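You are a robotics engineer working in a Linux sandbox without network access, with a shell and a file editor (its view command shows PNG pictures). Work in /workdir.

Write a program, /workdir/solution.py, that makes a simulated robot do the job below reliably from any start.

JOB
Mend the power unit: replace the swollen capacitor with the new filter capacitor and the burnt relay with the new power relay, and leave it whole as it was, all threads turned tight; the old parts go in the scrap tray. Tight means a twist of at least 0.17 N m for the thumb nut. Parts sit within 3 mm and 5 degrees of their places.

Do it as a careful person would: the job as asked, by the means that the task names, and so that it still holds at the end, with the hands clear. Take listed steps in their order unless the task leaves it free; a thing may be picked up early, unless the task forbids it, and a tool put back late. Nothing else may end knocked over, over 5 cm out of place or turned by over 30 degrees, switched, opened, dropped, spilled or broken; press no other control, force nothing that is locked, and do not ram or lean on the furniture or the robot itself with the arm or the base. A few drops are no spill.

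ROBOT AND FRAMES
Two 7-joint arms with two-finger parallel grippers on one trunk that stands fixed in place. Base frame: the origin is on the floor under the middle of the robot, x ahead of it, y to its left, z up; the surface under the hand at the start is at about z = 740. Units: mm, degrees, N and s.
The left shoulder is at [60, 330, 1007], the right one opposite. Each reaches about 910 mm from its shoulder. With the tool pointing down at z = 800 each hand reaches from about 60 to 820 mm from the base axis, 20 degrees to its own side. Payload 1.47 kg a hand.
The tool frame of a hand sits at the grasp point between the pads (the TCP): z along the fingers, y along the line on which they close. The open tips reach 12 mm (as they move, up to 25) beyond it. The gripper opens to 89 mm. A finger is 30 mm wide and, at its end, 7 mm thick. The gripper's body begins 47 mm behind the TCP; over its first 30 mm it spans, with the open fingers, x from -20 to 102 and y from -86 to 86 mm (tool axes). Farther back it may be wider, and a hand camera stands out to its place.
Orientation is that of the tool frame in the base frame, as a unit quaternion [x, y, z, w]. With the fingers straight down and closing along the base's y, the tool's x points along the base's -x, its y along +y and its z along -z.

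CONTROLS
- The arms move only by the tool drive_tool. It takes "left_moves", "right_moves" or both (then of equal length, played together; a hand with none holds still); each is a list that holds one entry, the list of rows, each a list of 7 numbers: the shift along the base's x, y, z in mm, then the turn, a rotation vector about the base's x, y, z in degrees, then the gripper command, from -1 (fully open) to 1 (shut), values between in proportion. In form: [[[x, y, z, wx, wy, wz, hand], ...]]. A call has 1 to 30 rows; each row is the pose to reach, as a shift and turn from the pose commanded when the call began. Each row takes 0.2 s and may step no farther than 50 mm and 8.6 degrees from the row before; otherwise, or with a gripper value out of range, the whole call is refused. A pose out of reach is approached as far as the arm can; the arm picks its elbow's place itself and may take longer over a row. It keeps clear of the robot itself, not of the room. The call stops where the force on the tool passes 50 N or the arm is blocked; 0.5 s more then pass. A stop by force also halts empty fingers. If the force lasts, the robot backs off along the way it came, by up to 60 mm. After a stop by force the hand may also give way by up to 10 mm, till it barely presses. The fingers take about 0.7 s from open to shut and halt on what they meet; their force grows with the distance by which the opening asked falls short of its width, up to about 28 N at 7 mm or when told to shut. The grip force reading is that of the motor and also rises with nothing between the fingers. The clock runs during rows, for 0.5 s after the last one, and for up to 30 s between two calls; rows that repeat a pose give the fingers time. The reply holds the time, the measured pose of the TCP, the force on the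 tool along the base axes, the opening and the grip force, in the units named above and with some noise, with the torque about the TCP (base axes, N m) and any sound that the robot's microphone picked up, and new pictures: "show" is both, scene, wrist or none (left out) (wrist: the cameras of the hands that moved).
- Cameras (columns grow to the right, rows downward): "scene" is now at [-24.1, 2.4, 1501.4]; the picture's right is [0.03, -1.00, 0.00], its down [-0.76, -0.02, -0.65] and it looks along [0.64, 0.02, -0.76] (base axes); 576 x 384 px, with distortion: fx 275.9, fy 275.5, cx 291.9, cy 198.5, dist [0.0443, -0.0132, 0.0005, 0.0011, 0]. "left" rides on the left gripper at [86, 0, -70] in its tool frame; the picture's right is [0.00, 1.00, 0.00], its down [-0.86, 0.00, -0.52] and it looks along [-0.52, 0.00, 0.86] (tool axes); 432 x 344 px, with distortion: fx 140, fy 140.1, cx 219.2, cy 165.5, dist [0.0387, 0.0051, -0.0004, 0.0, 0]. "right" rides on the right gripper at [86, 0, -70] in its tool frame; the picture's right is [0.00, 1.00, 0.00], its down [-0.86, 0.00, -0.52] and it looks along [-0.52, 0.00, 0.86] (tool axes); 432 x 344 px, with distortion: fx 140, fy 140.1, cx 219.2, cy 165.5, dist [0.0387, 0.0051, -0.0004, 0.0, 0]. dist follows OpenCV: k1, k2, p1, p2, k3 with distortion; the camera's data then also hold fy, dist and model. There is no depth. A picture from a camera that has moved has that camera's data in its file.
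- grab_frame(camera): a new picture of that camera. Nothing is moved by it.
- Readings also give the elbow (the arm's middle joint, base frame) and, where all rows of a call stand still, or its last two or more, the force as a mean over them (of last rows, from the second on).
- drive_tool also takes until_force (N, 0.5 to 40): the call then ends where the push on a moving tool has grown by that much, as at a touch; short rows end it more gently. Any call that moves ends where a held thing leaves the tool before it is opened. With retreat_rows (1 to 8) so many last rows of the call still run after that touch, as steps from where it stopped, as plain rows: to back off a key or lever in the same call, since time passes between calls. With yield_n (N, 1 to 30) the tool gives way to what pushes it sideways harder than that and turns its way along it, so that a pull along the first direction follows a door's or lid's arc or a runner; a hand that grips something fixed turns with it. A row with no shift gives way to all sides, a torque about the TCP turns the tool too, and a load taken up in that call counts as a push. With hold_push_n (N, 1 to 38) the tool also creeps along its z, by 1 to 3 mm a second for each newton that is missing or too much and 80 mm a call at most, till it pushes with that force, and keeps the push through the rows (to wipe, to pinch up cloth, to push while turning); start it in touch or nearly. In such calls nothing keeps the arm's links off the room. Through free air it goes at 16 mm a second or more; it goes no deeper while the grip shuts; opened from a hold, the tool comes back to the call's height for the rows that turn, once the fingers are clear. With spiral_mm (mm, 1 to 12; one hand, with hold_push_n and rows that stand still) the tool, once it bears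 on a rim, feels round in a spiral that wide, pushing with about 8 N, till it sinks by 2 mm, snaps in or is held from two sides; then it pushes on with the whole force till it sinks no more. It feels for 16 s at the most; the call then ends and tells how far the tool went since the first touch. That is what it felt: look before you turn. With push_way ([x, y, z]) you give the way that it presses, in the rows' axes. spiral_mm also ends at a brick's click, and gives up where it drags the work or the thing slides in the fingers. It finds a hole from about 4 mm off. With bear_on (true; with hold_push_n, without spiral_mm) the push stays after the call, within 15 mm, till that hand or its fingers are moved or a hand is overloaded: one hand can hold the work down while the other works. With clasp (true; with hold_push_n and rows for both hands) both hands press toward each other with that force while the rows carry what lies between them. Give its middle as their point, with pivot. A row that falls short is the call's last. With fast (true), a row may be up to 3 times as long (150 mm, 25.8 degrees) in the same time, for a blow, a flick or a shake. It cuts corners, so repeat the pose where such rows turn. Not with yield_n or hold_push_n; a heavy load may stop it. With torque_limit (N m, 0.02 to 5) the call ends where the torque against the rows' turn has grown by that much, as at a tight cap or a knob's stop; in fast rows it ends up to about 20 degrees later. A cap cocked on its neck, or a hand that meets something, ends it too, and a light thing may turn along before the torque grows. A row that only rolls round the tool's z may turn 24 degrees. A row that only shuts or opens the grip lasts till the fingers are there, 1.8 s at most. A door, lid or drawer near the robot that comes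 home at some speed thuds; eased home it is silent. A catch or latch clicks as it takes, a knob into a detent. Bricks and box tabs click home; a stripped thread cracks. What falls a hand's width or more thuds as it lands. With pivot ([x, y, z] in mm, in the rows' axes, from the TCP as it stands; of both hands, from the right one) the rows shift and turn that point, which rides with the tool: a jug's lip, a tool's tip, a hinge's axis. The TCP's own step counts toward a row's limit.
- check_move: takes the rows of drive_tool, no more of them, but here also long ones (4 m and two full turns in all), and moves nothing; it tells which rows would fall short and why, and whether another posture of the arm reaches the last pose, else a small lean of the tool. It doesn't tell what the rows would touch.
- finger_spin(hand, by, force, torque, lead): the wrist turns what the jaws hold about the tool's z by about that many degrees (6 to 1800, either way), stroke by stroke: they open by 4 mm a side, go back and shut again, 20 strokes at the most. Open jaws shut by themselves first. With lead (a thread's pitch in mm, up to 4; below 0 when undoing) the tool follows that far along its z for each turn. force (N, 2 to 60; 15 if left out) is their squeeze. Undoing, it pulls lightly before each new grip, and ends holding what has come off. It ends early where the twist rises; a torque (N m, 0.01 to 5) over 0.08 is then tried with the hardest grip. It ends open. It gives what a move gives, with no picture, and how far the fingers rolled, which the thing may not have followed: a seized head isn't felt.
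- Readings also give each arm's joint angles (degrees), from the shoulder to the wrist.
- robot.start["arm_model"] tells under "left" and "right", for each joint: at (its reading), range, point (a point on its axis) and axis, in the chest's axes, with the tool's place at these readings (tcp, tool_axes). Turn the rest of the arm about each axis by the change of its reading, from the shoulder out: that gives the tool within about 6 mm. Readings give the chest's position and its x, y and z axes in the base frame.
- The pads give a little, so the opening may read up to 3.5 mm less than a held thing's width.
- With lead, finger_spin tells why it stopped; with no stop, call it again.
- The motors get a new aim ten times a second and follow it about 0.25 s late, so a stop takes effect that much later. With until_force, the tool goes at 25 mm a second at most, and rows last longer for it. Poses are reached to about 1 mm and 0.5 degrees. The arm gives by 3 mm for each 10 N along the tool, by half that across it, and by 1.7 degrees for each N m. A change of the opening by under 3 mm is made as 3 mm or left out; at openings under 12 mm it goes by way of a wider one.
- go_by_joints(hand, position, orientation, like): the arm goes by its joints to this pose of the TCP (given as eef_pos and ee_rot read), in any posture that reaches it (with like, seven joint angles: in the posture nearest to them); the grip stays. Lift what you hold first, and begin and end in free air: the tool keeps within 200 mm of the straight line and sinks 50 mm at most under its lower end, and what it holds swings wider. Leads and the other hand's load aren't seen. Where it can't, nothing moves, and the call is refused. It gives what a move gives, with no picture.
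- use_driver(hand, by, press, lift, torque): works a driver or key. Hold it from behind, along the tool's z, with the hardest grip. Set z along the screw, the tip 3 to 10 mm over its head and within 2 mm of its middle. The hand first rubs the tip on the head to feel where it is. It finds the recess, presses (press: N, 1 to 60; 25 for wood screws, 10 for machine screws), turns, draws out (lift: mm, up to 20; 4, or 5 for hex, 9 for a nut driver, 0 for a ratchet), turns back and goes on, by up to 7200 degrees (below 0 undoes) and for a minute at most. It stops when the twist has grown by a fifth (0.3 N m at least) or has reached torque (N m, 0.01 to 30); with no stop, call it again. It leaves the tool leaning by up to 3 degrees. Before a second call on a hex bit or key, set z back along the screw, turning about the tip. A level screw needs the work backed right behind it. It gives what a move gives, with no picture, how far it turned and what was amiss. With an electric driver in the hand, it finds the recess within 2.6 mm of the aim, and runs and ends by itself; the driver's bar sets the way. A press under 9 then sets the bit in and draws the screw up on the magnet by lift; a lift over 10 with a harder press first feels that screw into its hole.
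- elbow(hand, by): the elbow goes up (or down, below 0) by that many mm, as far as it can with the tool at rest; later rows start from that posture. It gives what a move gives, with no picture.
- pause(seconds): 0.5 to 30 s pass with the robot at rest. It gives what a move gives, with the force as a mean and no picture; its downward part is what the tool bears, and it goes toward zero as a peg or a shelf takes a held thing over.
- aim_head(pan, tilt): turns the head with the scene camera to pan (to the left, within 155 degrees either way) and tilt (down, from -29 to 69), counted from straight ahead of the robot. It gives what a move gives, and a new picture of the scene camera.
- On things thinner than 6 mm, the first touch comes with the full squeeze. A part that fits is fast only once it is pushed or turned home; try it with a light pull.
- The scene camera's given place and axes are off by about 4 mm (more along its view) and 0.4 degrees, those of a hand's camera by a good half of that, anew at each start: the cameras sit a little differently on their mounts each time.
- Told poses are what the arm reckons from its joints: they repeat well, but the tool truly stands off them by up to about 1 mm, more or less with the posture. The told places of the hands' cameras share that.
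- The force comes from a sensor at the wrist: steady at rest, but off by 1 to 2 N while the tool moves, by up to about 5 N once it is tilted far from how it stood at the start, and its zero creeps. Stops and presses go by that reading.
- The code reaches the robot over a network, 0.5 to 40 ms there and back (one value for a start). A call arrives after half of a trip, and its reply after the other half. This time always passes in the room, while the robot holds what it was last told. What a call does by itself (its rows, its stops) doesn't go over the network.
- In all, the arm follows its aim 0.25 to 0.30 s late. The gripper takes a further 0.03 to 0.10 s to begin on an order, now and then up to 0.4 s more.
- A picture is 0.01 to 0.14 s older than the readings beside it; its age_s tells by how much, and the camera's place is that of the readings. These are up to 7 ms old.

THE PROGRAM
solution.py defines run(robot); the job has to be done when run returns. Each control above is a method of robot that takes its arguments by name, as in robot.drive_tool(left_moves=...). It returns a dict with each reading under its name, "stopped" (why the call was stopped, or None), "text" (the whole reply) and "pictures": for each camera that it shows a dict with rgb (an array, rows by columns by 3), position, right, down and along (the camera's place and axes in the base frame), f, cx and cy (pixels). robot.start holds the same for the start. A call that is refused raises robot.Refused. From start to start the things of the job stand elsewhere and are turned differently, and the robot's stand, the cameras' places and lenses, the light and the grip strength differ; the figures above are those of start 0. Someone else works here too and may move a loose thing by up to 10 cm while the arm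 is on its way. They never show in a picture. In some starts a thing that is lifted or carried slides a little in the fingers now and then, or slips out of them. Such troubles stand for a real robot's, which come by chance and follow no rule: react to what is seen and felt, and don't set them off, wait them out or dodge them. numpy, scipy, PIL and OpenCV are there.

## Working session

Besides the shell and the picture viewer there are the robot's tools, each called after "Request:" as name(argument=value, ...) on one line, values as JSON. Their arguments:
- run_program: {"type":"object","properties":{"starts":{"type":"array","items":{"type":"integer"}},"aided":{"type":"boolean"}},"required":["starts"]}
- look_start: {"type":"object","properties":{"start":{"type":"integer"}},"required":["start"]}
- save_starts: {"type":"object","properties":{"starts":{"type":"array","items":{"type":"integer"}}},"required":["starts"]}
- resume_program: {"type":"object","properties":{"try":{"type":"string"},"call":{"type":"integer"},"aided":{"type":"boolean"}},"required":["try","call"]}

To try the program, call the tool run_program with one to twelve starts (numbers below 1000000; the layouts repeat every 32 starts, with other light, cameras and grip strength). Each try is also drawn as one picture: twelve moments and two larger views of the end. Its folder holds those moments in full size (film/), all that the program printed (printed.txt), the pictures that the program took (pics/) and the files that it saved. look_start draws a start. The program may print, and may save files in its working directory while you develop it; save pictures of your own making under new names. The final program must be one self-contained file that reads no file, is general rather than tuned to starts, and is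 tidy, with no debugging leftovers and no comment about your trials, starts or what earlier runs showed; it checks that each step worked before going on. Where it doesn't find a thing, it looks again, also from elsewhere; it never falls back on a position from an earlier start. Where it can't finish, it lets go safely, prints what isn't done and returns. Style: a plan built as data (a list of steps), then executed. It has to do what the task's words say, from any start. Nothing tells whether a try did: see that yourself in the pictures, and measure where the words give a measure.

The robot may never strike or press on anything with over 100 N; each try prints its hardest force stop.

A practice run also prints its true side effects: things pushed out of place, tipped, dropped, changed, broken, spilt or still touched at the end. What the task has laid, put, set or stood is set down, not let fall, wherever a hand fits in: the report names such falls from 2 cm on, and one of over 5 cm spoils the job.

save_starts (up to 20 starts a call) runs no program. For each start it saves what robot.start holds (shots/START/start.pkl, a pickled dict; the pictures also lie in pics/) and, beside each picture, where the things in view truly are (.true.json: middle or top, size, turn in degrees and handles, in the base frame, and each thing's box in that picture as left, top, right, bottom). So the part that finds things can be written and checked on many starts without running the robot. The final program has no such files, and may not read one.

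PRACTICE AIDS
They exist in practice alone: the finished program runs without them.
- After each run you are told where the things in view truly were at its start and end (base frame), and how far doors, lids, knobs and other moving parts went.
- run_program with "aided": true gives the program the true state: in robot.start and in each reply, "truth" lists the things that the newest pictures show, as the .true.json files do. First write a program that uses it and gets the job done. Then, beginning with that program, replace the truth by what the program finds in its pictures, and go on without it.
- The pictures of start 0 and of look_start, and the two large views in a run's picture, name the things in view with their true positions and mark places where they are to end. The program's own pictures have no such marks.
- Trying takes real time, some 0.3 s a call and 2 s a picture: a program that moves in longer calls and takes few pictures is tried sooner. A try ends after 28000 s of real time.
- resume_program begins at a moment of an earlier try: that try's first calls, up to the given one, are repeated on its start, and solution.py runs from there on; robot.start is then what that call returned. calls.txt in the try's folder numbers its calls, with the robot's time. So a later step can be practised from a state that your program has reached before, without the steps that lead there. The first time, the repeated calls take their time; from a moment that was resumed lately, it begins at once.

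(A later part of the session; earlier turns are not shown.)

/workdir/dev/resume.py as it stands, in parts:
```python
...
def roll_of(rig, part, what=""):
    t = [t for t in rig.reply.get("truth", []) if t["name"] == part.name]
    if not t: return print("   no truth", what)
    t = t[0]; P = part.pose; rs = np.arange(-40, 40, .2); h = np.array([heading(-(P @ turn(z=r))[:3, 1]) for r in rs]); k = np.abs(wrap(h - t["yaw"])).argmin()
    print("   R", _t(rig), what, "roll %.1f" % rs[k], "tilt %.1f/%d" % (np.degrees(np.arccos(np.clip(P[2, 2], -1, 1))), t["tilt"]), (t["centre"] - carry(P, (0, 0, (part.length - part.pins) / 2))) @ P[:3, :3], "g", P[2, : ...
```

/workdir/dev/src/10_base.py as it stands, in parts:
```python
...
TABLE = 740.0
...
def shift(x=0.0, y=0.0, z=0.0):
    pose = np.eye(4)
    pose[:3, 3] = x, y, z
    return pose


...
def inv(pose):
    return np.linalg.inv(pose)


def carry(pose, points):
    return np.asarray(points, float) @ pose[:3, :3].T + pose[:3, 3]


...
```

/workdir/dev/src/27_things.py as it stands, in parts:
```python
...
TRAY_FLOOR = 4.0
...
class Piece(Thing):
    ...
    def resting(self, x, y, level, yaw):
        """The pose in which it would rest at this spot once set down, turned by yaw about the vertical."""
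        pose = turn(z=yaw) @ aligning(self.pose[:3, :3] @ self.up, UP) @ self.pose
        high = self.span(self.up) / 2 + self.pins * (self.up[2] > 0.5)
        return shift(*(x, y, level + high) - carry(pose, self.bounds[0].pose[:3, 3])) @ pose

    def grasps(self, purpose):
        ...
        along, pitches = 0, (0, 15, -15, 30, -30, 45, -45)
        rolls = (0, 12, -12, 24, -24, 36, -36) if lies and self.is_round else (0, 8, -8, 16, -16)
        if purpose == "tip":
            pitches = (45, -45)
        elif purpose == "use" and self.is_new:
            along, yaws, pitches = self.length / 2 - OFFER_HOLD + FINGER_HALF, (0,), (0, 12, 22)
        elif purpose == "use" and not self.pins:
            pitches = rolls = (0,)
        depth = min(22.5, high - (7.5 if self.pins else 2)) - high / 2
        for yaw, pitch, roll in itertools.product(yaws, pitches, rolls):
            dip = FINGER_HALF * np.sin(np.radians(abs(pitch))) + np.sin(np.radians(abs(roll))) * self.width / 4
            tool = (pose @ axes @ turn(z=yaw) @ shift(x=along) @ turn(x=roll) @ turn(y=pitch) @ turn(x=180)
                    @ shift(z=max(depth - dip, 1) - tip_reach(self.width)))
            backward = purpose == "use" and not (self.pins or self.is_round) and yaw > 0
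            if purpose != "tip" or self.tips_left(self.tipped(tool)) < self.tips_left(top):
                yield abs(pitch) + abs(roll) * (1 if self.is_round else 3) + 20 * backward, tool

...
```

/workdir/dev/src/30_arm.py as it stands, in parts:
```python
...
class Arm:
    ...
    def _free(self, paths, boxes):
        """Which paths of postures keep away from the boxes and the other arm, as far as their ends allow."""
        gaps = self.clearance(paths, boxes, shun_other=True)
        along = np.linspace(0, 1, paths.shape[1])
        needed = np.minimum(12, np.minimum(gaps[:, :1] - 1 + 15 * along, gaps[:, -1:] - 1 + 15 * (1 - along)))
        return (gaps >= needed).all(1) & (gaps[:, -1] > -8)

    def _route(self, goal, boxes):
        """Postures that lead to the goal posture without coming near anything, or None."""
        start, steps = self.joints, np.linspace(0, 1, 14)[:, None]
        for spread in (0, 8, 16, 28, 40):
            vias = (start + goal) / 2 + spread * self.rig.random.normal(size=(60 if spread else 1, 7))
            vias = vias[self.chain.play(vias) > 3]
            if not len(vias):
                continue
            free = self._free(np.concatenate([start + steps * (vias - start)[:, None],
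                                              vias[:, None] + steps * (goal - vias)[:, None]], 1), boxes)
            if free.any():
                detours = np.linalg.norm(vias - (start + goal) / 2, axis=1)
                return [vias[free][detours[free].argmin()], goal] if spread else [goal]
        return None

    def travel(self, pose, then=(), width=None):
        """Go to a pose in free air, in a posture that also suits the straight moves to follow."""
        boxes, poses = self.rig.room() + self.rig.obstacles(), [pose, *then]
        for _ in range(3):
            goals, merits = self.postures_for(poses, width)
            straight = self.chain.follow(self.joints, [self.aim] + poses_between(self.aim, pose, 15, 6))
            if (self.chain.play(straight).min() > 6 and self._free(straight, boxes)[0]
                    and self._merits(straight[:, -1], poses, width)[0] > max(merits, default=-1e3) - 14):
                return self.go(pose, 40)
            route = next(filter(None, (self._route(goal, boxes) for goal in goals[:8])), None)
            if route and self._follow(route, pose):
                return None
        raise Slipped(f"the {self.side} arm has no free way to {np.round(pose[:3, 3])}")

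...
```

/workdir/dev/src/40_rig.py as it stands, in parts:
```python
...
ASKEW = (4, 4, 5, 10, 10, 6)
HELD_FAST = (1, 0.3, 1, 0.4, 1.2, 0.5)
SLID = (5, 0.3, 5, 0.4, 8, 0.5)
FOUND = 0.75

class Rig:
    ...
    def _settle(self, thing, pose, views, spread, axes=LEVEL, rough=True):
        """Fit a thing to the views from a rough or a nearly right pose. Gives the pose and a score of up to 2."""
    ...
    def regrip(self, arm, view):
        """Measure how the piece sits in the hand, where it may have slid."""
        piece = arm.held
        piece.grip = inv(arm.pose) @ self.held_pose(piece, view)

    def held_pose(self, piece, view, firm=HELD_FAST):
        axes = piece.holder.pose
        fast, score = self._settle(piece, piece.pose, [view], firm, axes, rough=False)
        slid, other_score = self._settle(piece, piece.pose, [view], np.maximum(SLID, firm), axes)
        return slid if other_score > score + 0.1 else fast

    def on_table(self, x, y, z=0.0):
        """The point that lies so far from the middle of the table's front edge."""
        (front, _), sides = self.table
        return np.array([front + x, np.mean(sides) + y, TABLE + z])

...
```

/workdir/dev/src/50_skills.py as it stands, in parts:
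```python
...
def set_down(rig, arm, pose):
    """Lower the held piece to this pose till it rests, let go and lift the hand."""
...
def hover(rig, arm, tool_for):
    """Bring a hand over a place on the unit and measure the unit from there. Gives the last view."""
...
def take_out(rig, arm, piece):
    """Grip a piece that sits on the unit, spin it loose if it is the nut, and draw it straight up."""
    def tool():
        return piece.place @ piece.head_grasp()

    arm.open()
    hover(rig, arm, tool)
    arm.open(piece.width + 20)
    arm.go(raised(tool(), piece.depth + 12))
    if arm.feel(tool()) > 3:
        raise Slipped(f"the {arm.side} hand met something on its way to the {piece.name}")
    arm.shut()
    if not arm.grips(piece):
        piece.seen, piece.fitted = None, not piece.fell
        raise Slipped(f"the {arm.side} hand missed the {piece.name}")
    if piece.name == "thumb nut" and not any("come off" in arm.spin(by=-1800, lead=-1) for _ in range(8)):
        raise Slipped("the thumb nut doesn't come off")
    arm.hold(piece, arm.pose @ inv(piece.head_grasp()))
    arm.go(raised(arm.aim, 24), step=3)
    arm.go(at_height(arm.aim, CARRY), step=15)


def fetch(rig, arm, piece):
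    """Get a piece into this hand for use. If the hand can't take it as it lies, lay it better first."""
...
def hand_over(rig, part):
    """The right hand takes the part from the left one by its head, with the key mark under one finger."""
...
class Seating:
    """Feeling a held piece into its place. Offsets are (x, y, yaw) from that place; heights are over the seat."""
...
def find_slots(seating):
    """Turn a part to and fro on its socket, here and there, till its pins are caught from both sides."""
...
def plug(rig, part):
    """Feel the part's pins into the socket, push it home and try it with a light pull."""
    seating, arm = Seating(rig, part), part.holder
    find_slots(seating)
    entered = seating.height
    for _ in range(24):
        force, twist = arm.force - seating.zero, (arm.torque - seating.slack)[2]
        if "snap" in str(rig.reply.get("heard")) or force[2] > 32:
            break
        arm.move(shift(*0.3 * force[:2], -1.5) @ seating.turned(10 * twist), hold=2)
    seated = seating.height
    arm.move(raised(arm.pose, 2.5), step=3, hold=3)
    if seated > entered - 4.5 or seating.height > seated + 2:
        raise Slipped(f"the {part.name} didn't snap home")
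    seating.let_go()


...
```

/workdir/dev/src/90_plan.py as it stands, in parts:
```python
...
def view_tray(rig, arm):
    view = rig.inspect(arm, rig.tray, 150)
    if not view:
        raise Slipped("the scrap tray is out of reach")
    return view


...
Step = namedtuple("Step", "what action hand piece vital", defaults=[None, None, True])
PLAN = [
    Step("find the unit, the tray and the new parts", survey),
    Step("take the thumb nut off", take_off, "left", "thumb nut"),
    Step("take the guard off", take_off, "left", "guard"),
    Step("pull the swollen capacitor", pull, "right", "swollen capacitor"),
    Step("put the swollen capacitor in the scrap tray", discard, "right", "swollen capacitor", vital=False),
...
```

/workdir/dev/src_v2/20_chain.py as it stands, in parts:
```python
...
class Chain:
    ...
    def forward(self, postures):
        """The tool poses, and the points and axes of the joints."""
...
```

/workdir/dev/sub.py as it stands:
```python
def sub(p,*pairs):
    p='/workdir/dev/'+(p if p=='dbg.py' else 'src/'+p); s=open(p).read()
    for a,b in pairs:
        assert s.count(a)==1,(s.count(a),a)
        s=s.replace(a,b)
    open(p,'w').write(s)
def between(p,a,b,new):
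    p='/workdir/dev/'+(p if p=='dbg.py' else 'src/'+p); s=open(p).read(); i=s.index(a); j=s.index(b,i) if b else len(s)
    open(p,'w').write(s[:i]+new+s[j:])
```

```bash
cd /workdir; grep -v "mount\| push " runs/026_start2/log.txt | cut -c1-200
```

```text
== take the thumb nut off [47 129s]
[51 132s] v4 spot thumb nut at [664.4  33.2 836.8] yaw -91.1 tilt 0 ERR [-0.6  1.2  1.8] yaw -176.1 (tilt 0) [1.79, 1.74, 1.64] 0.7s
[56 142s] v5 spot power unit at [665.5  80.3 785. ] yaw -90.2 tilt 0 ERR [ 0.5  0.3 -0. ] yaw -0.2 (tilt 0) [1.26, 1.25, 1.24] 0.2s
[61 149s] shut left 22.0 grip 28.0 [-0.3  0.8  2.3]
[62 208s] finger_spin {'fingers rolled': -490.0, 'strokes': 9} it has come off its thread and is still held z 857.5 w 22.0
   carried in 4 calls: least x over edge 85, top 224
   real 87s
== take the guard off [73 227s]
[77 231s] v6 spot power unit at [665.6  80.2 784.8] yaw -90.2 tilt 0 ERR [ 0.6  0.2 -0.2] yaw -0.2 (tilt 0) [1.25, 1.25, 1.24] 0.1s
[82 238s] shut left 56.2 grip 27.3 [-0.4  0.6  0.4]
   carried in 4 calls: least x over edge 85, top 142
   real 30s
== pull the swollen capacitor [93 257s]
[105 272s] v7 spot power unit at [666.2  79.5 785.4] yaw -90.4 tilt 0 ERR [ 1.2 -0.5  0.4] yaw -0.4 (tilt 0) [1.61, 1.61, 1.61] 0.3s
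[110 278s] shut right 29.9 grip 27.9 [0.2 0.6 0.7]
[111 280s] drive_tool {'heard': 'pop'} None z 844.1 w 29.9
   real 18s
== put the swollen capacitor in the scrap tray [112 282s]
[115 284s] v8 spot scrap tray at [ 653.5 -182.8  751.1] yaw 166.3 tilt 0 ERR [ 0.5 -0.8  0.1] yaw -179.7 (tilt 0) [1.88, 1.88, 1.86] 0.2s
   carried in 2 calls: least x over edge 214, top 111
[127 298s] v9 spot scrap tray at [ 653.3 -182.7  751.7] yaw 165.8 tilt 0 ERR [ 0.3 -0.7  0.7] yaw 179.8 (tilt 0) [1.67, 1.67, 1.67] 0.1s
   tray 0 131 True
   real 15s
== plug in the filter capacitor [127 298s]
[137 314s] v10 spot filter capacitor at [544.9  51.8 754. ] yaw 152.6 tilt 90 ERR [-0.1 -0.2 -1. ] yaw 1.6 (tilt 90) [1.17, 1.11, 1.11] 0.7s
[142 319s] v11 spot filter capacitor at [545.9  51.6 753.4] yaw 150.2 tilt 90 ERR [ 0.9 -0.4 -1.6] yaw -0.8 (tilt 90) [1.34, 1.26, 1.24] 0.7s
[146 325s] shut left 29.5 grip 28.3 [-0.   0.5  0.2]
[149 328s] v12 held filter capacitor moved [-0.1  0.  -0.5] [-0.   0.5 -0. ] [1.09, 0.8] ERR [-1.7  0.5  1.1] yaw -80.0 (tilt 90)
   pick left use True [  0.   -0.1 -29.8]
   carried in 2 calls: least x over edge 79, top 160
[154 336s] v13 held filter capacitor moved [ 0.1  0.  -0.1] [-0.   0.1 -0. ] [1.25, 1.09] ERR [-0.7  0.3  0.5] yaw -1.2 (tilt 69)
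   key True 0.8
[159 344s] v14 held filter capacitor moved [ 0.3 -0.2 -0.6] [-0.  -0.2  0. ] [0.95, 0.95] ERR [-0.8 -0.6  0.2] yaw -1.2 (tilt 69)
[163 349s] shut right 29.9 grip 28.2 [-0.4 -0.1  0.7]
   carried in 3 calls: least x over edge 151, top 179
[175 363s] v15 spot power unit at [664.4  78.9 785.4] yaw -91.6 tilt 0 ERR [ 0.4 -0.1  0.4] yaw -0.6 (tilt 0) [1.53, 1.53, 1.53] 0.3s
[175 363s] v15 held filter capacitor moved [0.2 0.1 0.6] [0.  0.3 0. ] [0.89, 0.91] ERR [ 0.6  0.7 -0.1] yaw 4.6 (tilt 1)
   sockets [-0.2  0.1 -0. ]
[179 367s] v16 held filter capacitor moved [ 0.  -0.   0.2] [0.  0.5 0. ] [0.95, 0.94] ERR [ 0.3  0.3 -0.3] yaw 4.7 (tilt 1)
   [182 371s] touch [ 0.  0. 10.] xyh [0.  0.5 8.2] rot [ 0.3 -0.  10. ] F [0.2 0.2 0.4] T [-30.  20. -20.] ([694.0, 31.0, 800.0], -87.0, 1)
   [183 373s] sweep -20 -> 3.3 xyh [0.2 0.4 7. ] rot [ 0.  -0.1  3.3] F [0.4 0.2 1. ] T [-10. -30.  70.] ([694.0, 31.0, 798.0], -94.0, 0)
   [184 375s] sweep 20 -> 9.3 xyh [0.2 0.6 6.7] rot [ 0.1 -0.4  9.3] F [ 0.5 -0.   1.3] T [ 10. -60. -70.] ([694.0, 31.0, 798.0], -88.0, 0)
[198 391s] drive_tool {'heard': 'snap'} None z 821.7 w 29.5
   [199 393s] let go xyh [ 0.4  0.1 -0.3] rot [ 0.5 -0.9  6.7] F [ 1.4  0.9 -2.7] T [  0. -50.  10.] ([694.0, 30.0, 791.0], -91.0, 1)
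   real 92s
== pull the burnt relay [202 396s]
[206 399s] v17 spot power unit at [663.9  78.4 785.5] yaw -91.3 tilt 0 ERR [-0.1 -0.6  0.5] yaw -0.3 (tilt 0) [1.8, 1.8, 1.8] 0.3s
[211 406s] shut right 25.9 grip 28.0 [2.3 0.1 0.7]
[212 408s] drive_tool {'heard': 'pop'} None z 838.9 w 25.9
   real 11s
== put the burnt relay in the scrap tray [213 409s]
[216 412s] v18 spot scrap tray at [ 653.4 -182.8  751.5] yaw 165.9 tilt 0 ERR [ 0.4 -0.8  0.5] yaw 179.9 (tilt 0) [1.7, 1.7, 1.7] 0.2s
[226 424s] v19 spot scrap tray at [ 653.5 -182.6  751.6] yaw 165.8 tilt 0 ERR [ 0.5 -0.6  0.6] yaw 179.8 (tilt 0) [1.58, 1.58, 1.58] 0.2s
   tray 131 216 True
   real 14s
== plug in the power relay [226 424s]
[233 433s] v20 spot power relay at [524.3 255.8 752.8] yaw -86.7 tilt 90 ERR [ 0.3  0.8 -0.2] yaw 0.3 (tilt 90) [1.71, 1.71, 1.71] 0.5s
[242 445s] v21 spot power relay at [524.3 254.8 753.2] yaw -86.6 tilt 90 ERR [ 0.3 -0.2  0.2] yaw 0.4 (tilt 90) [1.58, 1.58, 1.58] 0.5s
[246 451s] shut left 25.9 grip 27.5 [0.8 0.4 0.1]
[249 453s] v22 held power relay moved [-0.6 -0.   0. ] [-0.   0.4  0. ] [1.46, 1.5] ERR [ 0.3  0.  -0.2] yaw -57.6 (tilt 90)
   pick left use True [ 0.3  0.3 93.4]
[253 460s] v23 held power relay moved [-0.2  0.  -0.2] [-0.   0.3  0. ] [0.87, 0.96] ERR [ 1.6 -0.1 -0.7] yaw -1.2 (tilt 70)
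   key False -0.0
[258 468s] v24 held power relay moved [0.6 0.9 0.5] [-0.3  0.   0.5] [1.75, 1.62] ERR [ 2.3  0.9 -0.1] yaw -1.7 (tilt 70)
   key True -0.0
[258 468s] v24 held power relay moved [0.2 0.7 0.5] [-0.  0.  0.] [1.71, 1.41] ERR [ 1.8  0.6 -0.2] yaw -1.2 (tilt 70)
[262 473s] shut right 25.9 grip 28.1 [-0.5 -0.5  0.6]
   carried in 3 calls: least x over edge 46, top 137
[275 488s] v25 spot power unit at [662.5  78.  785.5] yaw -91.7 tilt 0 ERR [ 0.5 -1.   0.5] yaw 0.3 (tilt 0) [1.8, 1.79, 1.79] 0.4s
[275 488s] v25 held power relay moved [ 1.3  0.3 -2.2] [ 0.1 -5.6 -0.1] [1.17, 1.59] ERR [-0.5  0.  -0.7] yaw -0.0 (tilt 0)
   sockets [-0.   0.2 -0. ]
[279 491s] v26 held power relay moved [ 3.1 -0.1 -1.6] [-0.   2.8  0.3] [1.42, 1.52] ERR [ 3.4  0.9 -2.5] yaw 0.3 (tilt 5)
   [282 495s] touch [0. 0. 3.] xyh [ 0.8 -0.1 12.1] rot [ 0.2 -0.1  2.8] F [0.2 0.1 0.8] T [-20.   0. -80.] ([629.0, 31.0, 797.0], -89.0, 3)
   [283 497s] sweep -6 -> -1.3 xyh [ 0.8 -0.3 11. ] rot [ 0.  -0.6 -1.3] F [ 1.2 -0.   1. ] T [ 10. -50.  70.] ([629.0, 32.0, 796.0], -93.0, 3)
   [284 498s] sweep 6 -> 1.5 xyh [ 0.8  0.2 11.1] rot [ 0.  -0.7  1.5] F [ 0.6 -0.2  1.6] T [-10. -60. -70.] ([629.0, 32.0, 796.0], -90.0, 3)
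[297 513s] drive_tool {'heard': 'snap'} None z 813.8 w 25.9
   [298 515s] let go xyh [1.  0.2 4.1] rot [ 0.3 -1.1  0.1] F [ 2.3  1.8 -0.2] T [ 60. -60. -10.] ([629.0, 32.0, 789.0], -91.0, 3)
   real 99s
== put the guard back [301 518s]
[312 536s] v27 spot guard at [ 525.6 -140.   767.9] yaw -180.1 tilt 0 ERR [ 0.6  0.  -0.1] yaw -0.1 (tilt 0) [1.85, 1.82, 1.52] 1.1s
[319 547s] v28 spot guard at [ 525.8 -140.1  767.8] yaw -179.9 tilt 0 ERR [ 0.8 -0.1 -0.2] yaw 0.1 (tilt 0) [1.35, 1.07, 0.97] 1.1s
[323 555s] shut left 56.2 grip 27.9 [0.4 0.7 0.6]
   pick left use True [  0.1   0.  -89.9]
   carried in 4 calls: least x over edge 111, top 140
[330 566s] v29 spot power unit at [662.9  77.9 785.3] yaw -91.7 tilt 0 ERR [ 0.9 -1.1  0.3] yaw 0.3 (tilt 0) [1.28, 1.26, 1.25] 0.1s
[330 566s] v29 held guard moved [-0.2  0.   6.8] [-0.  -0.1 -0. ] [1.18, 1.61] ERR [-0.2  0.2  0.8] yaw 0.2 (tilt 0)
[334 569s] v30 held guard moved [-0.1 -0.  -0.2] [-0.   0.1  0. ] [1.49, 1.37] ERR [ 0.3  0.7 -0. ] yaw 0.2 (tilt 0)
   [337 573s] touch [0. 5. 0.] xyh [0.6 4.7 9. ] rot [-0.1  0.1 -0.1] F [0.2 0.3 2. ] T [-10.  20.   0.] ([662.0, 34.0, 804.0], -92.0, 0)
   [339 577s] touch [0. 0. 0.] xyh [-0.2  0.4 -0.3] rot [ 0.1  0.2 -0.1] F [-0.3  0.8  0.2] T [60. 10. 50.] ([661.0, 30.0, 795.0], -92.0, 0)
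   [339 577s] let go xyh [-0.2  0.4 -0.3] rot [ 0.1  0.2 -0.1] F [-0.3  0.8  0.2] T [60. 10. 50.] ([661.0, 30.0, 795.0], -92.0, 0)
   real 66s
== screw the thumb nut tight [342 580s]
[346 584s] v31 spot thumb nut at [526.  -50.7 744.2] yaw -89.6 tilt 0 ERR [ 1.   0.3 -1.8] yaw 43.4 (tilt 0) [1.71, 1.71, 1.71] 0.2s
[350 587s] v32 spot thumb nut at [526.3 -50.4 744.3] yaw -89.6 tilt 0 ERR [ 1.3  0.6 -1.7] yaw 43.4 (tilt 0) [1.77, 1.77, 1.77] 0.2s
[354 593s] shut left 21.6 grip 28.2 [0.1 1.  0.3]
[355 594s] drive_tool {} stopped in row 6 (left hand): the held thing left the tool; the commanded pose is now the measured one z 835.7 w 0.0
screw the thumb nut tight: the thumb nut slipped out of the left hand
[362 601s] v33 spot thumb nut at [526.7 -56.9 746.5] yaw 13.7 tilt 0 ERR [0.7 0.1 0.5] yaw 147.7 (tilt 0) [1.65, 1.65, 1.63] 0.6s
[365 603s] v34 spot thumb nut at [526.6 -56.9 746.5] yaw 13.7 tilt 0 ERR [0.6 0.1 0.5] yaw 147.7 (tilt 0) [1.7, 1.68, 1.67] 0.3s
[369 606s] v35 spot thumb nut at [525.9 -56.9 746.8] yaw 20.3 tilt 0 ERR [-0.1  0.1  0.8] yaw 154.3 (tilt 0) [1.75, 1.73, 1.69] 0.3s
[372 609s] v36 spot thumb nut at [526.1 -56.8 746.5] yaw 47.2 tilt 0 ERR [0.1 0.2 0.5] yaw -178.8 (tilt 0) [1.82, 1.81, 1.8] 0.3s
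[376 615s] shut left 22.3 grip 27.7 [0.5 0.8 0. ]
   pick left use True [  0.1   0.1 -12.8]
[380 619s] v37 spot power unit at [663.   78.6 784.7] yaw -91.6 tilt 0 ERR [ 1.  -0.4 -0.3] yaw 0.4 (tilt 0) [1.28, 1.27, 1.27] 0.1s
[380 619s] v37 held thumb nut moved [-0.2  0.  -0.3] [-0.  0.  0.] [1.46, 1.47] ERR [ 0.5 -0.1 -0.4] yaw 31.2 (tilt 1)
[384 621s] v38 held thumb nut moved [ 0.2 -0.   0.2] [-0.  0. -0.] [1.59, 1.47] ERR [-0.3 -0.  -0. ] yaw 31.2 (tilt 1)
   [387 626s] touch [0. 5. 0.] xyh [0.5 4.9 7.5] rot [-0.  -0.  -0.2] F [-0.9 -0.1  1. ] T [ 40. -70. -10.] ([663.0, 36.0, 837.0], -123.0, 1)
   [389 628s] touch [0. 0. 0.] xyh [-0.7  0.2  6.3] rot [ 0.1 -0.  -0.2] F [-0.3  0.1  1. ] T [ 10. -30. -20.] ([661.0, 31.0, 835.0], -124.0, 0)
[390 650s] finger_spin {'fingers rolled': 150.0, 'strokes': 3} None z 856.4 w 34.6
   real 78s
== take the hands clear [391 651s]
   real 7s
```

```bash
cd /workdir; grep -h -A1 "finger_spin" runs/022_start0/log.txt runs/01[2-5]*/log.txt | grep finger | cut -c1-150; grep -n "nut" runs/022_start0/log.txt | head
```

```text
[23 98s] finger_spin {'fingers rolled': -1030.0, 'strokes': 6} None z 852.6 w 34.0
[24 170s] finger_spin {'fingers rolled': -920.0, 'strokes': 6} None z 855.1 w 34.0
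[25 199s] finger_spin {'fingers rolled': -350.0, 'strokes': 3} it has come off its thread and is still held z 860.7 w 22.4
[19 99s] finger_spin {'fingers rolled': -910.0, 'strokes': 6} None z 852.8 w 34.4
[20 169s] finger_spin {'fingers rolled': -910.0, 'strokes': 6} None z 856.0 w 34.4
[21 199s] finger_spin {'fingers rolled': -370.0, 'strokes': 3} it has come off its thread and is still held z 861.8 w 22.4
[23 102s] finger_spin {'fingers rolled': -910.0, 'strokes': 6} None z 853.1 w 34.6
[24 173s] finger_spin {'fingers rolled': -910.0, 'strokes': 6} None z 854.5 w 33.8
[25 202s] finger_spin {'fingers rolled': -360.0, 'strokes': 3} it has come off its thread and is still held z 860.2 w 22.3
[23 100s] finger_spin {'fingers rolled': -1030.0, 'strokes': 6} None z 853.5 w 34.3
[24 173s] finger_spin {'fingers rolled': -920.0, 'strokes': 6} None z 856.7 w 34.3
[25 203s] finger_spin {'fingers rolled': -360.0, 'strokes': 3} it has come off its thread and is still held z 862.6 w 22.4
[23 102s] finger_spin {'fingers rolled': -1030.0, 'strokes': 6} None z 853.3 w 34.3
[24 174s] finger_spin {'fingers rolled': -920.0, 'strokes': 6} None z 857.4 w 34.3
[25 204s] finger_spin {'fingers rolled': -360.0, 'strokes': 3} it has come off its thread and is still held z 863.2 w 22.4
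10:== take the thumb nut off [9 13s]
```

```bash
cd /workdir; cat > /tmp/e.py <<'EOF'
import sys; sys.path.insert(0,'/workdir/dev')
from sub import *
sub('27_things.py',("depth = min(22.5, high - (7.5 if self.pins else 2)) - high / 2","depth = min(26, high - (3 if self.pins else 1.5)) - high / 2"))
sub('40_rig.py',("SLID = (5, 0.3, 5, 0.4, 8, 0.5)\n","SLID = (5, 0.3, 5, 0.4, 1.0, 0.5)\nTIPPED = (5, 0.3, 5, 0.4, 8, 0.5)\n"),("HELD_FAST = (1, 0.3, 1, 0.4, 1.2, 0.5)","HELD_FAST = (1, 0.3, 1, 0.4, 0.8, 0.5)"))
between('40_rig.py','        axes = piece.holder.pose','    def on_table','''        """The pose of a held piece. It counts as having slid, or tipped, only if that fits the view clearly better."""
        axes = piece.holder.pose
        best, best_score = self._settle(piece, piece.pose, [view], firm, axes, rough=False)
        for spread, margin in ((SLID, 0.1), (TIPPED, 0.2)):
            pose, score = self._settle(piece, piece.pose, [view], np.maximum(spread, firm), axes)
            if score > best_score + margin:
                best, best_score = pose, score
        return best

''')
sub('30_arm.py',('''    def _route(self, goal, boxes):
        """Postures that lead to the goal posture without coming near anything, or None."""
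''','''    def _low(self, paths):
        """Which paths of postures take the tool no higher, and no nearer to the table's edge, than their ends do."""
        x, _, z = self.chain.forward(paths.reshape(-1, 7))[0][:, :3, 3].T.reshape(3, len(paths), -1)
        return (x.min(1) > x[:, [0, -1]].min(1) - 20) & (z.max(1) < z[:, [0, -1]].max(1) + 25)

    def _route(self, goal, boxes, low):
        """Postures that lead to the goal posture without coming near anything, or None."""
'''),('''            free = self._free(np.concatenate([start + steps * (vias - start)[:, None],
                                              vias[:, None] + steps * (goal - vias)[:, None]], 1), boxes)
''','''            paths = np.concatenate([start + steps * (vias - start)[:, None],
                                    vias[:, None] + steps * (goal - vias)[:, None]], 1)
            free = self._free(paths, boxes) & (self._low(paths) | (not low))
'''),('''            route = next(filter(None, (self._route(goal, boxes) for goal in goals[:8])), None)
''','''            tries = [(goal, True) for goal in goals[:3] if self.held] + [(goal, False) for goal in goals[:8]]
            route = next(filter(None, (self._route(goal, boxes, low) for goal, low in tries)), None)
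'''))
sub('50_skills.py',("by=-1800, lead=-1)","by=-1800, lead=-0.5)"),
('''    seating, arm = Seating(rig, part), part.holder
    find_slots(seating)
''','''    seating, arm = Seating(rig, part), part.holder
    part.purpose = "move"  # Should this fail, the part is laid down and taken afresh.
    find_slots(seating)
'''))
EOF
python3 /tmp/e.py
cat > dev/parts.py <<'EOF'

def try_part(rig, arm, part):
    fetch(rig, arm.other, part)
    if part.holder is not arm: hand_over(rig, part)
    view = hover(rig, arm, lambda: shift(x=-25, z=45) @ part.place @ inv(part.grip)); rig.regrip(arm, view); roll_of(rig, part)
    view_tray(rig, arm)
    set_down(rig, arm, part.resting(*carry(rig.tray.pose, (30 if part.is_round else -30, 0, 0))[:2], TABLE + TRAY_FLOOR, 0)); part.seen = None
PLAN[1:] = [Step("cap", try_part, "right", "filter capacitor", False), Step("relay", try_part, "right", "power relay", False)]
EOF
dev/build.sh dev/dbg.py dev/resume.py dev/parts.py
cat > dev/lg.sh <<'EOF'
#!/bin/bash
# usage: lg.sh RUN [extra grep -v pattern]
for r in /workdir/runs/$1*; do echo "#### $r"; grep -v "mount\| push \|real \|${2:-zzzz}" $r/log.txt | sed 's/filter capacitor/cap/; s/power //; s/the commanded pose.*one//; s/ (tilt \([0-9]*\))/ t\1/; s/  */ /g' | cut -c1-190; done
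EOF
chmod +x dev/lg.sh
```

```text
(no output)
```

Request:
run_program(starts=[9,10,15,25], aided=true)

```text
start 9: the program ran to its end; ended at 265 s after 206 calls; force stops 0; side effects: psu relay is still touched; picture: runs/027_start9/film.png
truly, at the start (base frame, mm): vented guard middle [665.0, 82.0, 795.0], turned -90.0 degrees; filter capacitor middle [555.0, 461.0, 755.0], turned 102.0 degrees; power relay middle [491.0, 193.0, 753.0], turned 137.0 degrees; thumb nut middle [665.0, 82.0, 829.0], turned -90.0 degrees; burnt relay middle [634.0, 82.0, 788.0], turned -90.0 degrees; psu scrap top [650.0, -89.0, 744.0], turned -32.0 degrees; power unit middle [665.0, 130.0, 785.0], turned -90.0 degrees; spares holder middle [652.0, 317.0, 747.0], turned -100.0 degrees; scrap tray middle [650.0, -89.0, 751.0], turned -32.0 degrees
truly, at the end (base frame, mm): vented guard middle [665.0, 82.0, 795.0], turned -90.0 degrees; power relay middle [522.0, 105.0, 814.0], turned 0.0 degrees; thumb nut middle [665.0, 82.0, 829.0], turned -90.0 degrees; swollen capacitor middle [696.0, 82.0, 791.0], turned -90.0 degrees; burnt relay middle [634.0, 82.0, 788.0], turned -90.0 degrees; psu scrap top [652.0, -88.0, 744.0], turned -32.0 degrees; power unit middle [665.0, 130.0, 785.0], turned -90.0 degrees; scrap tray middle [652.0, -88.0, 751.0], turned -32.0 degrees; spares holder middle [652.0, 317.0, 747.0], turned -100.0 degrees; leaflet middle [884.0, 225.0, 873.0], turned -84.0 degrees
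cap: neither hand can get at the filter capacitor
cap: neither hand can get at the filter capacitor
cap: neither hand can get at the filter capacitor
cap: neither hand can get at the filter capacitor
cap: neither hand can get at the filter capacitor
cap: neither hand can get at the filter capacitor
Can't cap: 6 attempts went wrong.
relay: the power relay didn't come to rest where it should
relay: the power relay didn't come to rest where it should
relay: the power relay didn't come to rest where it should
relay: the power relay didn't come to rest where it should
relay: the power relay didn't come to rest where it should
relay: the power relay didn't come to rest where it should
Can't relay: 6 attempts went wrong.
clearing the right hand: the power relay didn't come to rest where it should
Not done: cap; relay

start 10: the program ran to its end; ended at 219 s after 156 calls; force stops 0; side effects: none; picture: runs/027_start10/film.png
truly, at the start (base frame, mm): vented guard middle [665.0, 32.0, 795.0], turned -90.0 degrees; filter capacitor middle [655.0, 205.0, 755.0], turned -13.0 degrees; power relay middle [535.0, 147.0, 753.0], turned 126.0 degrees; thumb nut middle [665.0, 32.0, 829.0], turned -90.0 degrees; burnt relay middle [634.0, 32.0, 788.0], turned -90.0 degrees; psu scrap top [743.0, -148.0, 744.0], turned -13.0 degrees; power unit middle [665.0, 80.0, 785.0], turned -90.0 degrees; scrap tray middle [743.0, -148.0, 751.0], turned -13.0 degrees; spares holder middle [671.0, 315.0, 747.0], turned -107.0 degrees; microfibre cloth middle [623.0, -512.0, 853.0], its own corners [[530.0, -415.0, 853.0], [524.0, -600.0, 853.0], [710.0, -607.0, 853.0], [716.0, -422.0, 853.0]], 100% lying open
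truly, at the end (base frame, mm): vented guard middle [665.0, 32.0, 795.0], turned -90.0 degrees; filter capacitor middle [748.0, -149.0, 759.0], turned -97.0 degrees; power relay middle [712.0, -141.0, 763.0], turned -90.0 degrees; thumb nut middle [665.0, 32.0, 829.0], turned -90.0 degrees; swollen capacitor middle [696.0, 32.0, 791.0], turned -90.0 degrees; burnt relay middle [634.0, 32.0, 788.0], turned -90.0 degrees; psu scrap top [744.0, -148.0, 744.0], turned -13.0 degrees; scrap tray middle [744.0, -148.0, 751.0], turned -13.0 degrees; power unit middle [665.0, 80.0, 785.0], turned -90.0 degrees; leaflet middle [912.0, 173.0, 873.0], turned -102.0 degrees; microfibre cloth middle [623.0, -512.0, 853.0], its own corners [[530.0, -415.0, 853.0], [524.0, -600.0, 853.0], [710.0, -607.0, 853.0], [716.0, -422.0, 853.0]], 100% lying open; chip tray middle [920.0, -470.0, 854.0], turned -90.0 degrees; spares holder middle [671.0, 315.0, 747.0], turned -107.0 degrees; socket clamp middle [1008.0, -459.0, 891.0], turned to -0.0 degrees (shut 0.0, open 105.0); fuse tray middle [840.0, -560.0, 856.0], turned -90.0 degrees
truly, parts that move: socket clamp turns from 0 (shut) to 105 (open) degrees: -0 at the start, -0 to -0 on the way, -0 at the end
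The power unit is mended.

start 15: the program ran to its end; ended at 219 s after 170 calls; force stops 0; side effects: none; picture: runs/027_start15/film.png
truly, at the start (base frame, mm): vented guard middle [665.0, 32.0, 795.0], turned -90.0 degrees; filter capacitor middle [537.0, 242.0, 755.0], turned 115.0 degrees; power relay middle [746.0, 214.0, 755.0], turned -50.0 degrees; thumb nut middle [665.0, 32.0, 829.0], turned -90.0 degrees; psu scrap top [675.0, -131.0, 744.0], turned -32.0 degrees; scrap tray middle [675.0, -131.0, 751.0], turned -32.0 degrees; microfibre cloth middle [623.0, -512.0, 853.0], its own corners [[530.0, -415.0, 853.0], [524.0, -600.0, 853.0], [710.0, -607.0, 853.0], [716.0, -422.0, 853.0]], 100% lying open
truly, at the end (base frame, mm): vented guard middle [665.0, 32.0, 795.0], turned -90.0 degrees; filter capacitor middle [644.0, -142.0, 759.0], turned -77.0 degrees; power relay middle [700.0, -148.0, 763.0], turned -90.0 degrees; thumb nut middle [665.0, 32.0, 829.0], turned -90.0 degrees; swollen capacitor middle [696.0, 32.0, 791.0], turned -90.0 degrees; burnt relay middle [634.0, 32.0, 788.0], turned -90.0 degrees; psu scrap top [674.0, -134.0, 744.0], turned -31.0 degrees; scrap tray middle [674.0, -134.0, 751.0], turned -31.0 degrees; leaflet middle [912.0, -64.0, 873.0], turned -96.0 degrees; power unit middle [665.0, 80.0, 785.0], turned -90.0 degrees; microfibre cloth middle [623.0, -512.0, 853.0], its own corners [[530.0, -415.0, 853.0], [524.0, -600.0, 853.0], [710.0, -607.0, 853.0], [716.0, -422.0, 853.0]], 100% lying open; fuse tray middle [840.0, -560.0, 856.0], turned -90.0 degrees; spares holder middle [752.0, 269.0, 747.0], turned -84.0 degrees; socket clamp middle [1008.0, -459.0, 891.0], turned to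 -0.0 degrees (shut 0.0, open 105.0)
truly, parts that move: socket clamp turns from 0 (shut) to 105 (open) degrees: -0 at the start, -0 to -0 on the way, -0 at the end
relay: the power relay didn't come to rest where it should
relay: the power relay didn't come to rest where it should
relay: the power relay didn't come to rest where it should
The power unit is mended.

start 25: the program ran to its end; ended at 330 s after 254 calls; force stops 0; side effects: psu relay is still touched; picture: runs/027_start25/film.png
truly, at the start (base frame, mm): vented guard middle [665.0, 32.0, 795.0], turned -90.0 degrees; filter capacitor middle [546.0, 287.0, 755.0], turned -155.0 degrees; power relay middle [818.0, 235.0, 753.0], turned 27.0 degrees; thumb nut middle [665.0, 32.0, 829.0], turned -90.0 degrees; psu scrap top [643.0, -137.0, 744.0], turned -36.0 degrees; scrap tray middle [643.0, -137.0, 751.0], turned -36.0 degrees; spares holder middle [655.0, 275.0, 747.0], turned -90.0 degrees; power unit middle [665.0, 80.0, 785.0], turned -90.0 degrees; microfibre cloth middle [623.0, -512.0, 853.0], its own corners [[530.0, -415.0, 853.0], [524.0, -600.0, 853.0], [710.0, -607.0, 853.0], [716.0, -422.0, 853.0]], 100% lying open
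truly, at the end (base frame, mm): vented guard middle [665.0, 32.0, 795.0], turned -90.0 degrees; filter capacitor middle [688.0, -149.0, 759.0], turned -59.0 degrees; power relay middle [525.0, 115.0, 809.0], turned 0.0 degrees; thumb nut middle [665.0, 32.0, 829.0], turned -90.0 degrees; swollen capacitor middle [696.0, 32.0, 791.0], turned -90.0 degrees; burnt relay middle [634.0, 32.0, 788.0], turned -90.0 degrees; psu scrap top [647.0, -136.0, 744.0], turned -35.0 degrees; power unit middle [665.0, 80.0, 785.0], turned -90.0 degrees; spares holder middle [655.0, 275.0, 747.0], turned -90.0 degrees; scrap tray middle [647.0, -136.0, 751.0], turned -35.0 degrees; leaflet middle [923.0, -22.0, 873.0], turned -84.0 degrees
relay: the power relay didn't come to rest where it should
relay: the power relay didn't come to rest where it should
relay: the power relay didn't come to rest where it should
relay: the power relay didn't come to rest where it should
relay: the power relay didn't come to rest where it should
relay: the power relay didn't come to rest where it should
Can't relay: 6 attempts went wrong.
clearing the right hand: the power relay didn't come to rest where it should
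Not done: relay
```

```bash
cd /workdir; dev/lg.sh 027_start9 | head -48; dev/lg.sh 027_start25 "scrap tray" | sed -n 18,48p
```

```text
#### /workdir/runs/027_start9
== find the unit, the tray and the new parts [0 0s]
[10 14s] v2 spot unit at [665.5 129.3 783.8] yaw -89.8 tilt 0 ERR [ 0.5 -0.7 -1.2] yaw 0.2 t0 [0.83, 0.29] 0.3s
[10 14s] v2 spot scrap tray at [652.4 -88.1 750. ] yaw 147.4 tilt 0 ERR [ 2.4 0.9 -1. ] yaw 179.4 t0 [1.46, 1.43, 0.74] 0.2s
[10 14s] v2 spot poster at [788.8 220.9 751.3] yaw -84.9 tilt 0 [1.34, 1.34, 1.04] 0.8s
[10 14s] v2 spot cap none [0.65, 0.57, 0.52] 1.0s
[10 14s] v2 spot relay at [492.5 193.6 752.7] yaw 138.1 tilt 90 ERR [ 1.5 0.6 -0.3] yaw 1.1 t90 [1.08, 1.01, 1.0] 0.8s
[15 26s] v3 spot cap at [564.2 456.1 755. ] yaw -12.0 tilt 90 ERR [ 9.2 -4.9 0. ] yaw -114.0 t90 [0.98, 0.73, 0.73] 0.5s
== cap [15 26s]
[18 30s] v4 spot cap at [558.1 464. 749.3] yaw -169.9 tilt 87 ERR [ 3.1 3. -5.7] yaw 88.1 t90 [1.18, 0.78, 0.67] 0.6s
 pick left use False False
 pick left move False False
cap: neither hand can get at the cap
[24 39s] v5 spot cap at [558.4 463.7 749. ] yaw -169.8 tilt 87 ERR [ 3.4 2.7 -6. ] yaw 88.2 t90 [1.15, 1.14, 1.13] 0.6s
 pick left use False False
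 pick left move False False
cap: neither hand can get at the cap
[30 45s] v6 spot cap at [558.5 463.8 749. ] yaw -168.8 tilt 87 ERR [ 3.5 2.8 -6. ] yaw 89.2 t90 [1.14, 1.13, 1.12] 0.7s
 pick left use False False
 pick left move False False
cap: neither hand can get at the cap
[36 51s] v7 spot cap at [558.5 464.3 748.8] yaw -169.4 tilt 87 ERR [ 3.5 3.3 -6.2] yaw 88.6 t90 [1.17, 1.17, 1.16] 0.7s
 pick left use False False
 pick left move False False
cap: neither hand can get at the cap
[42 58s] v8 spot cap at [558.7 464.3 748.7] yaw -168.9 tilt 87 ERR [ 3.7 3.3 -6.3] yaw 89.1 t90 [1.2, 1.2, 1.19] 0.6s
 pick left use False False
 pick left move False False
cap: neither hand can get at the cap
[48 64s] v9 spot cap at [558.5 463.9 748.7] yaw -168.4 tilt 87 ERR [ 3.5 2.9 -6.3] yaw 89.6 t90 [1.14, 1.13, 1.13] 0.7s
 pick left use False False
 pick left move False False
cap: neither hand can get at the cap
Can't cap: 6 attempts went wrong.
== relay [56 78s]
[62 88s] v10 spot relay at [491.1 193.3 752.9] yaw 137.9 tilt 90 ERR [ 0.1 0.3 -0.1] yaw 0.9 t90 [1.44, 1.39, 1.39] 0.4s
[68 100s] v11 spot relay at [490.6 193. 752.8] yaw 137.6 tilt 90 ERR [-0.4 0. -0.2] yaw 0.6 t90 [1.54, 1.53, 1.53] 0.4s
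[72 106s] shut left 25.8 grip 27.6 [-0. 0.2 0.6]
[75 108s] v12 held relay moved [-2.3 -0.4 2. ] [ 0. 0.6 -0.6] [1.32, 1.43, 1.43] ERR [-1.8 -0.2 2.1] yaw 103.3 t90
 pick left use True [ -0.2 -0. -42.4]
[79 114s] v13 held relay moved [0. 0. 0.2] [ 0. -0.1 -0. ] [1.17, 1.21, 1.26] ERR [-1.6 -0.2 2.2] yaw 1.1 t69
 key False -0.0
[84 123s] v14 held relay moved [-0.2 2.3 -1.8] [-0. -0.2 -0. ] [1.59, 1.5, 1.58] ERR [-1.8 2.1 0.4] yaw 1.1 t69
 key True -90.0
[86 127s] REFUSED go_by_joints it found no way there; nothing moved [ 18.9 21.9 44. 143.8 94.5 57.6 122.5] {'position': array([-114. , 36.4, 871. ]), 'orientation': array([-0.4, 0.7, 0.5, -0
[93 135s] v15 held relay moved [ 0.5 0.2 -1. ] [ 0. -0.1 0. ] [1.57, 1.56, 1.65] ERR [-0.9 -0. 1.2] yaw 0.0 t69
[97 140s] shut right 25.8 grip 28.5 [ 1. -0.6 -1.5]
 carried in 4 calls: least x over edge 69, top 141
[49 79s] shut right 29.9 grip 28.0 [-0.3 -0.7 -0.3]
 carried in 3 calls: least x over edge 150, top 144
[61 94s] v9 spot unit at [667.2 78.7 785.2] yaw -90.3 tilt 0 ERR [ 2.2 -1.3 0.2] yaw -0.3 t0 [1.26, 1.25, 1.25] 0.1s
[61 94s] v9 held cap moved [ 0.3 0.1 -0.1] [-0. 0.1 -0. ] [0.62, 0.37, 0.41] ERR [-1.8 0. 2. ] yaw -6.3 t1
 R [61 94s] roll 6.4 tilt 0.0/1 [0.7 0. 2.6] g [-0. -0. 1.] w 29.5
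 carried in 2 calls: least x over edge 195, top 140
 carried in 2 calls: least x over edge 224, top 108
== relay [72 107s]
[79 118s] v11 spot relay at [819.9 236.6 752.4] yaw 27.6 tilt 90 ERR [ 1.9 1.6 -0.6] yaw 0.6 t90 [1.52, 1.51, 1.51] 0.6s
 pick left use False False
[90 134s] v12 spot relay at [819. 236.6 752.3] yaw 26.4 tilt 90 ERR [ 1. 1.6 -0.7] yaw -0.6 t90 [1.5, 1.48, 1.2] 0.4s
[95 141s] v13 spot relay at [819.1 236.8 752.2] yaw 27.4 tilt 90 ERR [ 1.1 1.8 -0.8] yaw 0.4 t90 [1.67, 1.64, 1.6] 0.6s
[99 147s] shut left 25.9 grip 28.3 [-0.3 0.3 0.4]
[102 150s] v14 held relay moved [-0.5 0. -0.2] [-0. 0.1 -0. ] [1.41, 1.41, 1.33] ERR [-1.8 0.6 1.1] yaw -92.6 t90
 pick left move True [ 3.6 14.7 27.3]
[112 165s] v15 spot relay at [521.9 190.3 752.4] yaw 180.0 tilt 90 ERR [ 0.9 0.3 -0.6] yaw -0.0 t90 [1.62, 1.61, 1.6] 0.4s
[117 172s] v16 spot relay at [522.4 190.6 752.3] yaw -180.0 tilt 90 ERR [ 1.4 0.6 -0.7] yaw 0.0 t90 [1.57, 1.57, 1.55] 0.5s
[121 178s] shut left 25.9 grip 27.8 [-0.2 0.1 0.5]
[124 181s] v17 held relay moved [-2.9 -0.5 1. ] [ 0.1 0.8 -0.2] [1.21, 1.34, 1.34] ERR [-2.2 -0.3 1.6] yaw 90.2 t90
 pick left use True [0.1 0.1 0. ]
 carried in 2 calls: least x over edge 74, top 160
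[129 190s] v18 held relay moved [ 0.1 0.1 -0. ] [ 0. -0.2 -0.1] [1.28, 1.25, 1.32] ERR [-1.1 0.3 1.6] yaw -0.1 t69
 key False -0.0
[134 198s] v19 held relay moved [-0.1 1.2 -1.2] [ 0. -0.4 0.1] [1.65, 1.55, 1.57] ERR [-1.2 1.5 0.4] yaw -0.1 t69
 key True -90.0
[142 207s] v20 held relay moved [ 0.4 -0.2 -0.7] [-0. -0. -0.] [1.65, 1.56, 1.52] ERR [-0.6 0.1 1. ] yaw -0.1 t69
[146 211s] shut right 25.9 grip 28.0 [-0.6 -0.6 -0.6]
 carried in 4 calls: least x over edge 42, top 136
[159 230s] v21 spot unit at [666.2 78.7 786. ] yaw -90.2 tilt 0 ERR [ 1.2 -1.3 1. ] yaw -0.2 t0 [1.3, 1.3, 1.3] 0.1s
[159 230s] v21 held relay moved [ 9.3 -0.1 -10. ] [ -0.3 -14.7 -0.2] [0.64, 0.69, 1.0] ERR [ 9. 0.1 -11.3] yaw -90.2 t1
 R [159 230s] roll 39.8 tilt 14.7/1 [ 0.3 0.2 -14.4] g [-0.3 -0. 1. ] w 25.9
```

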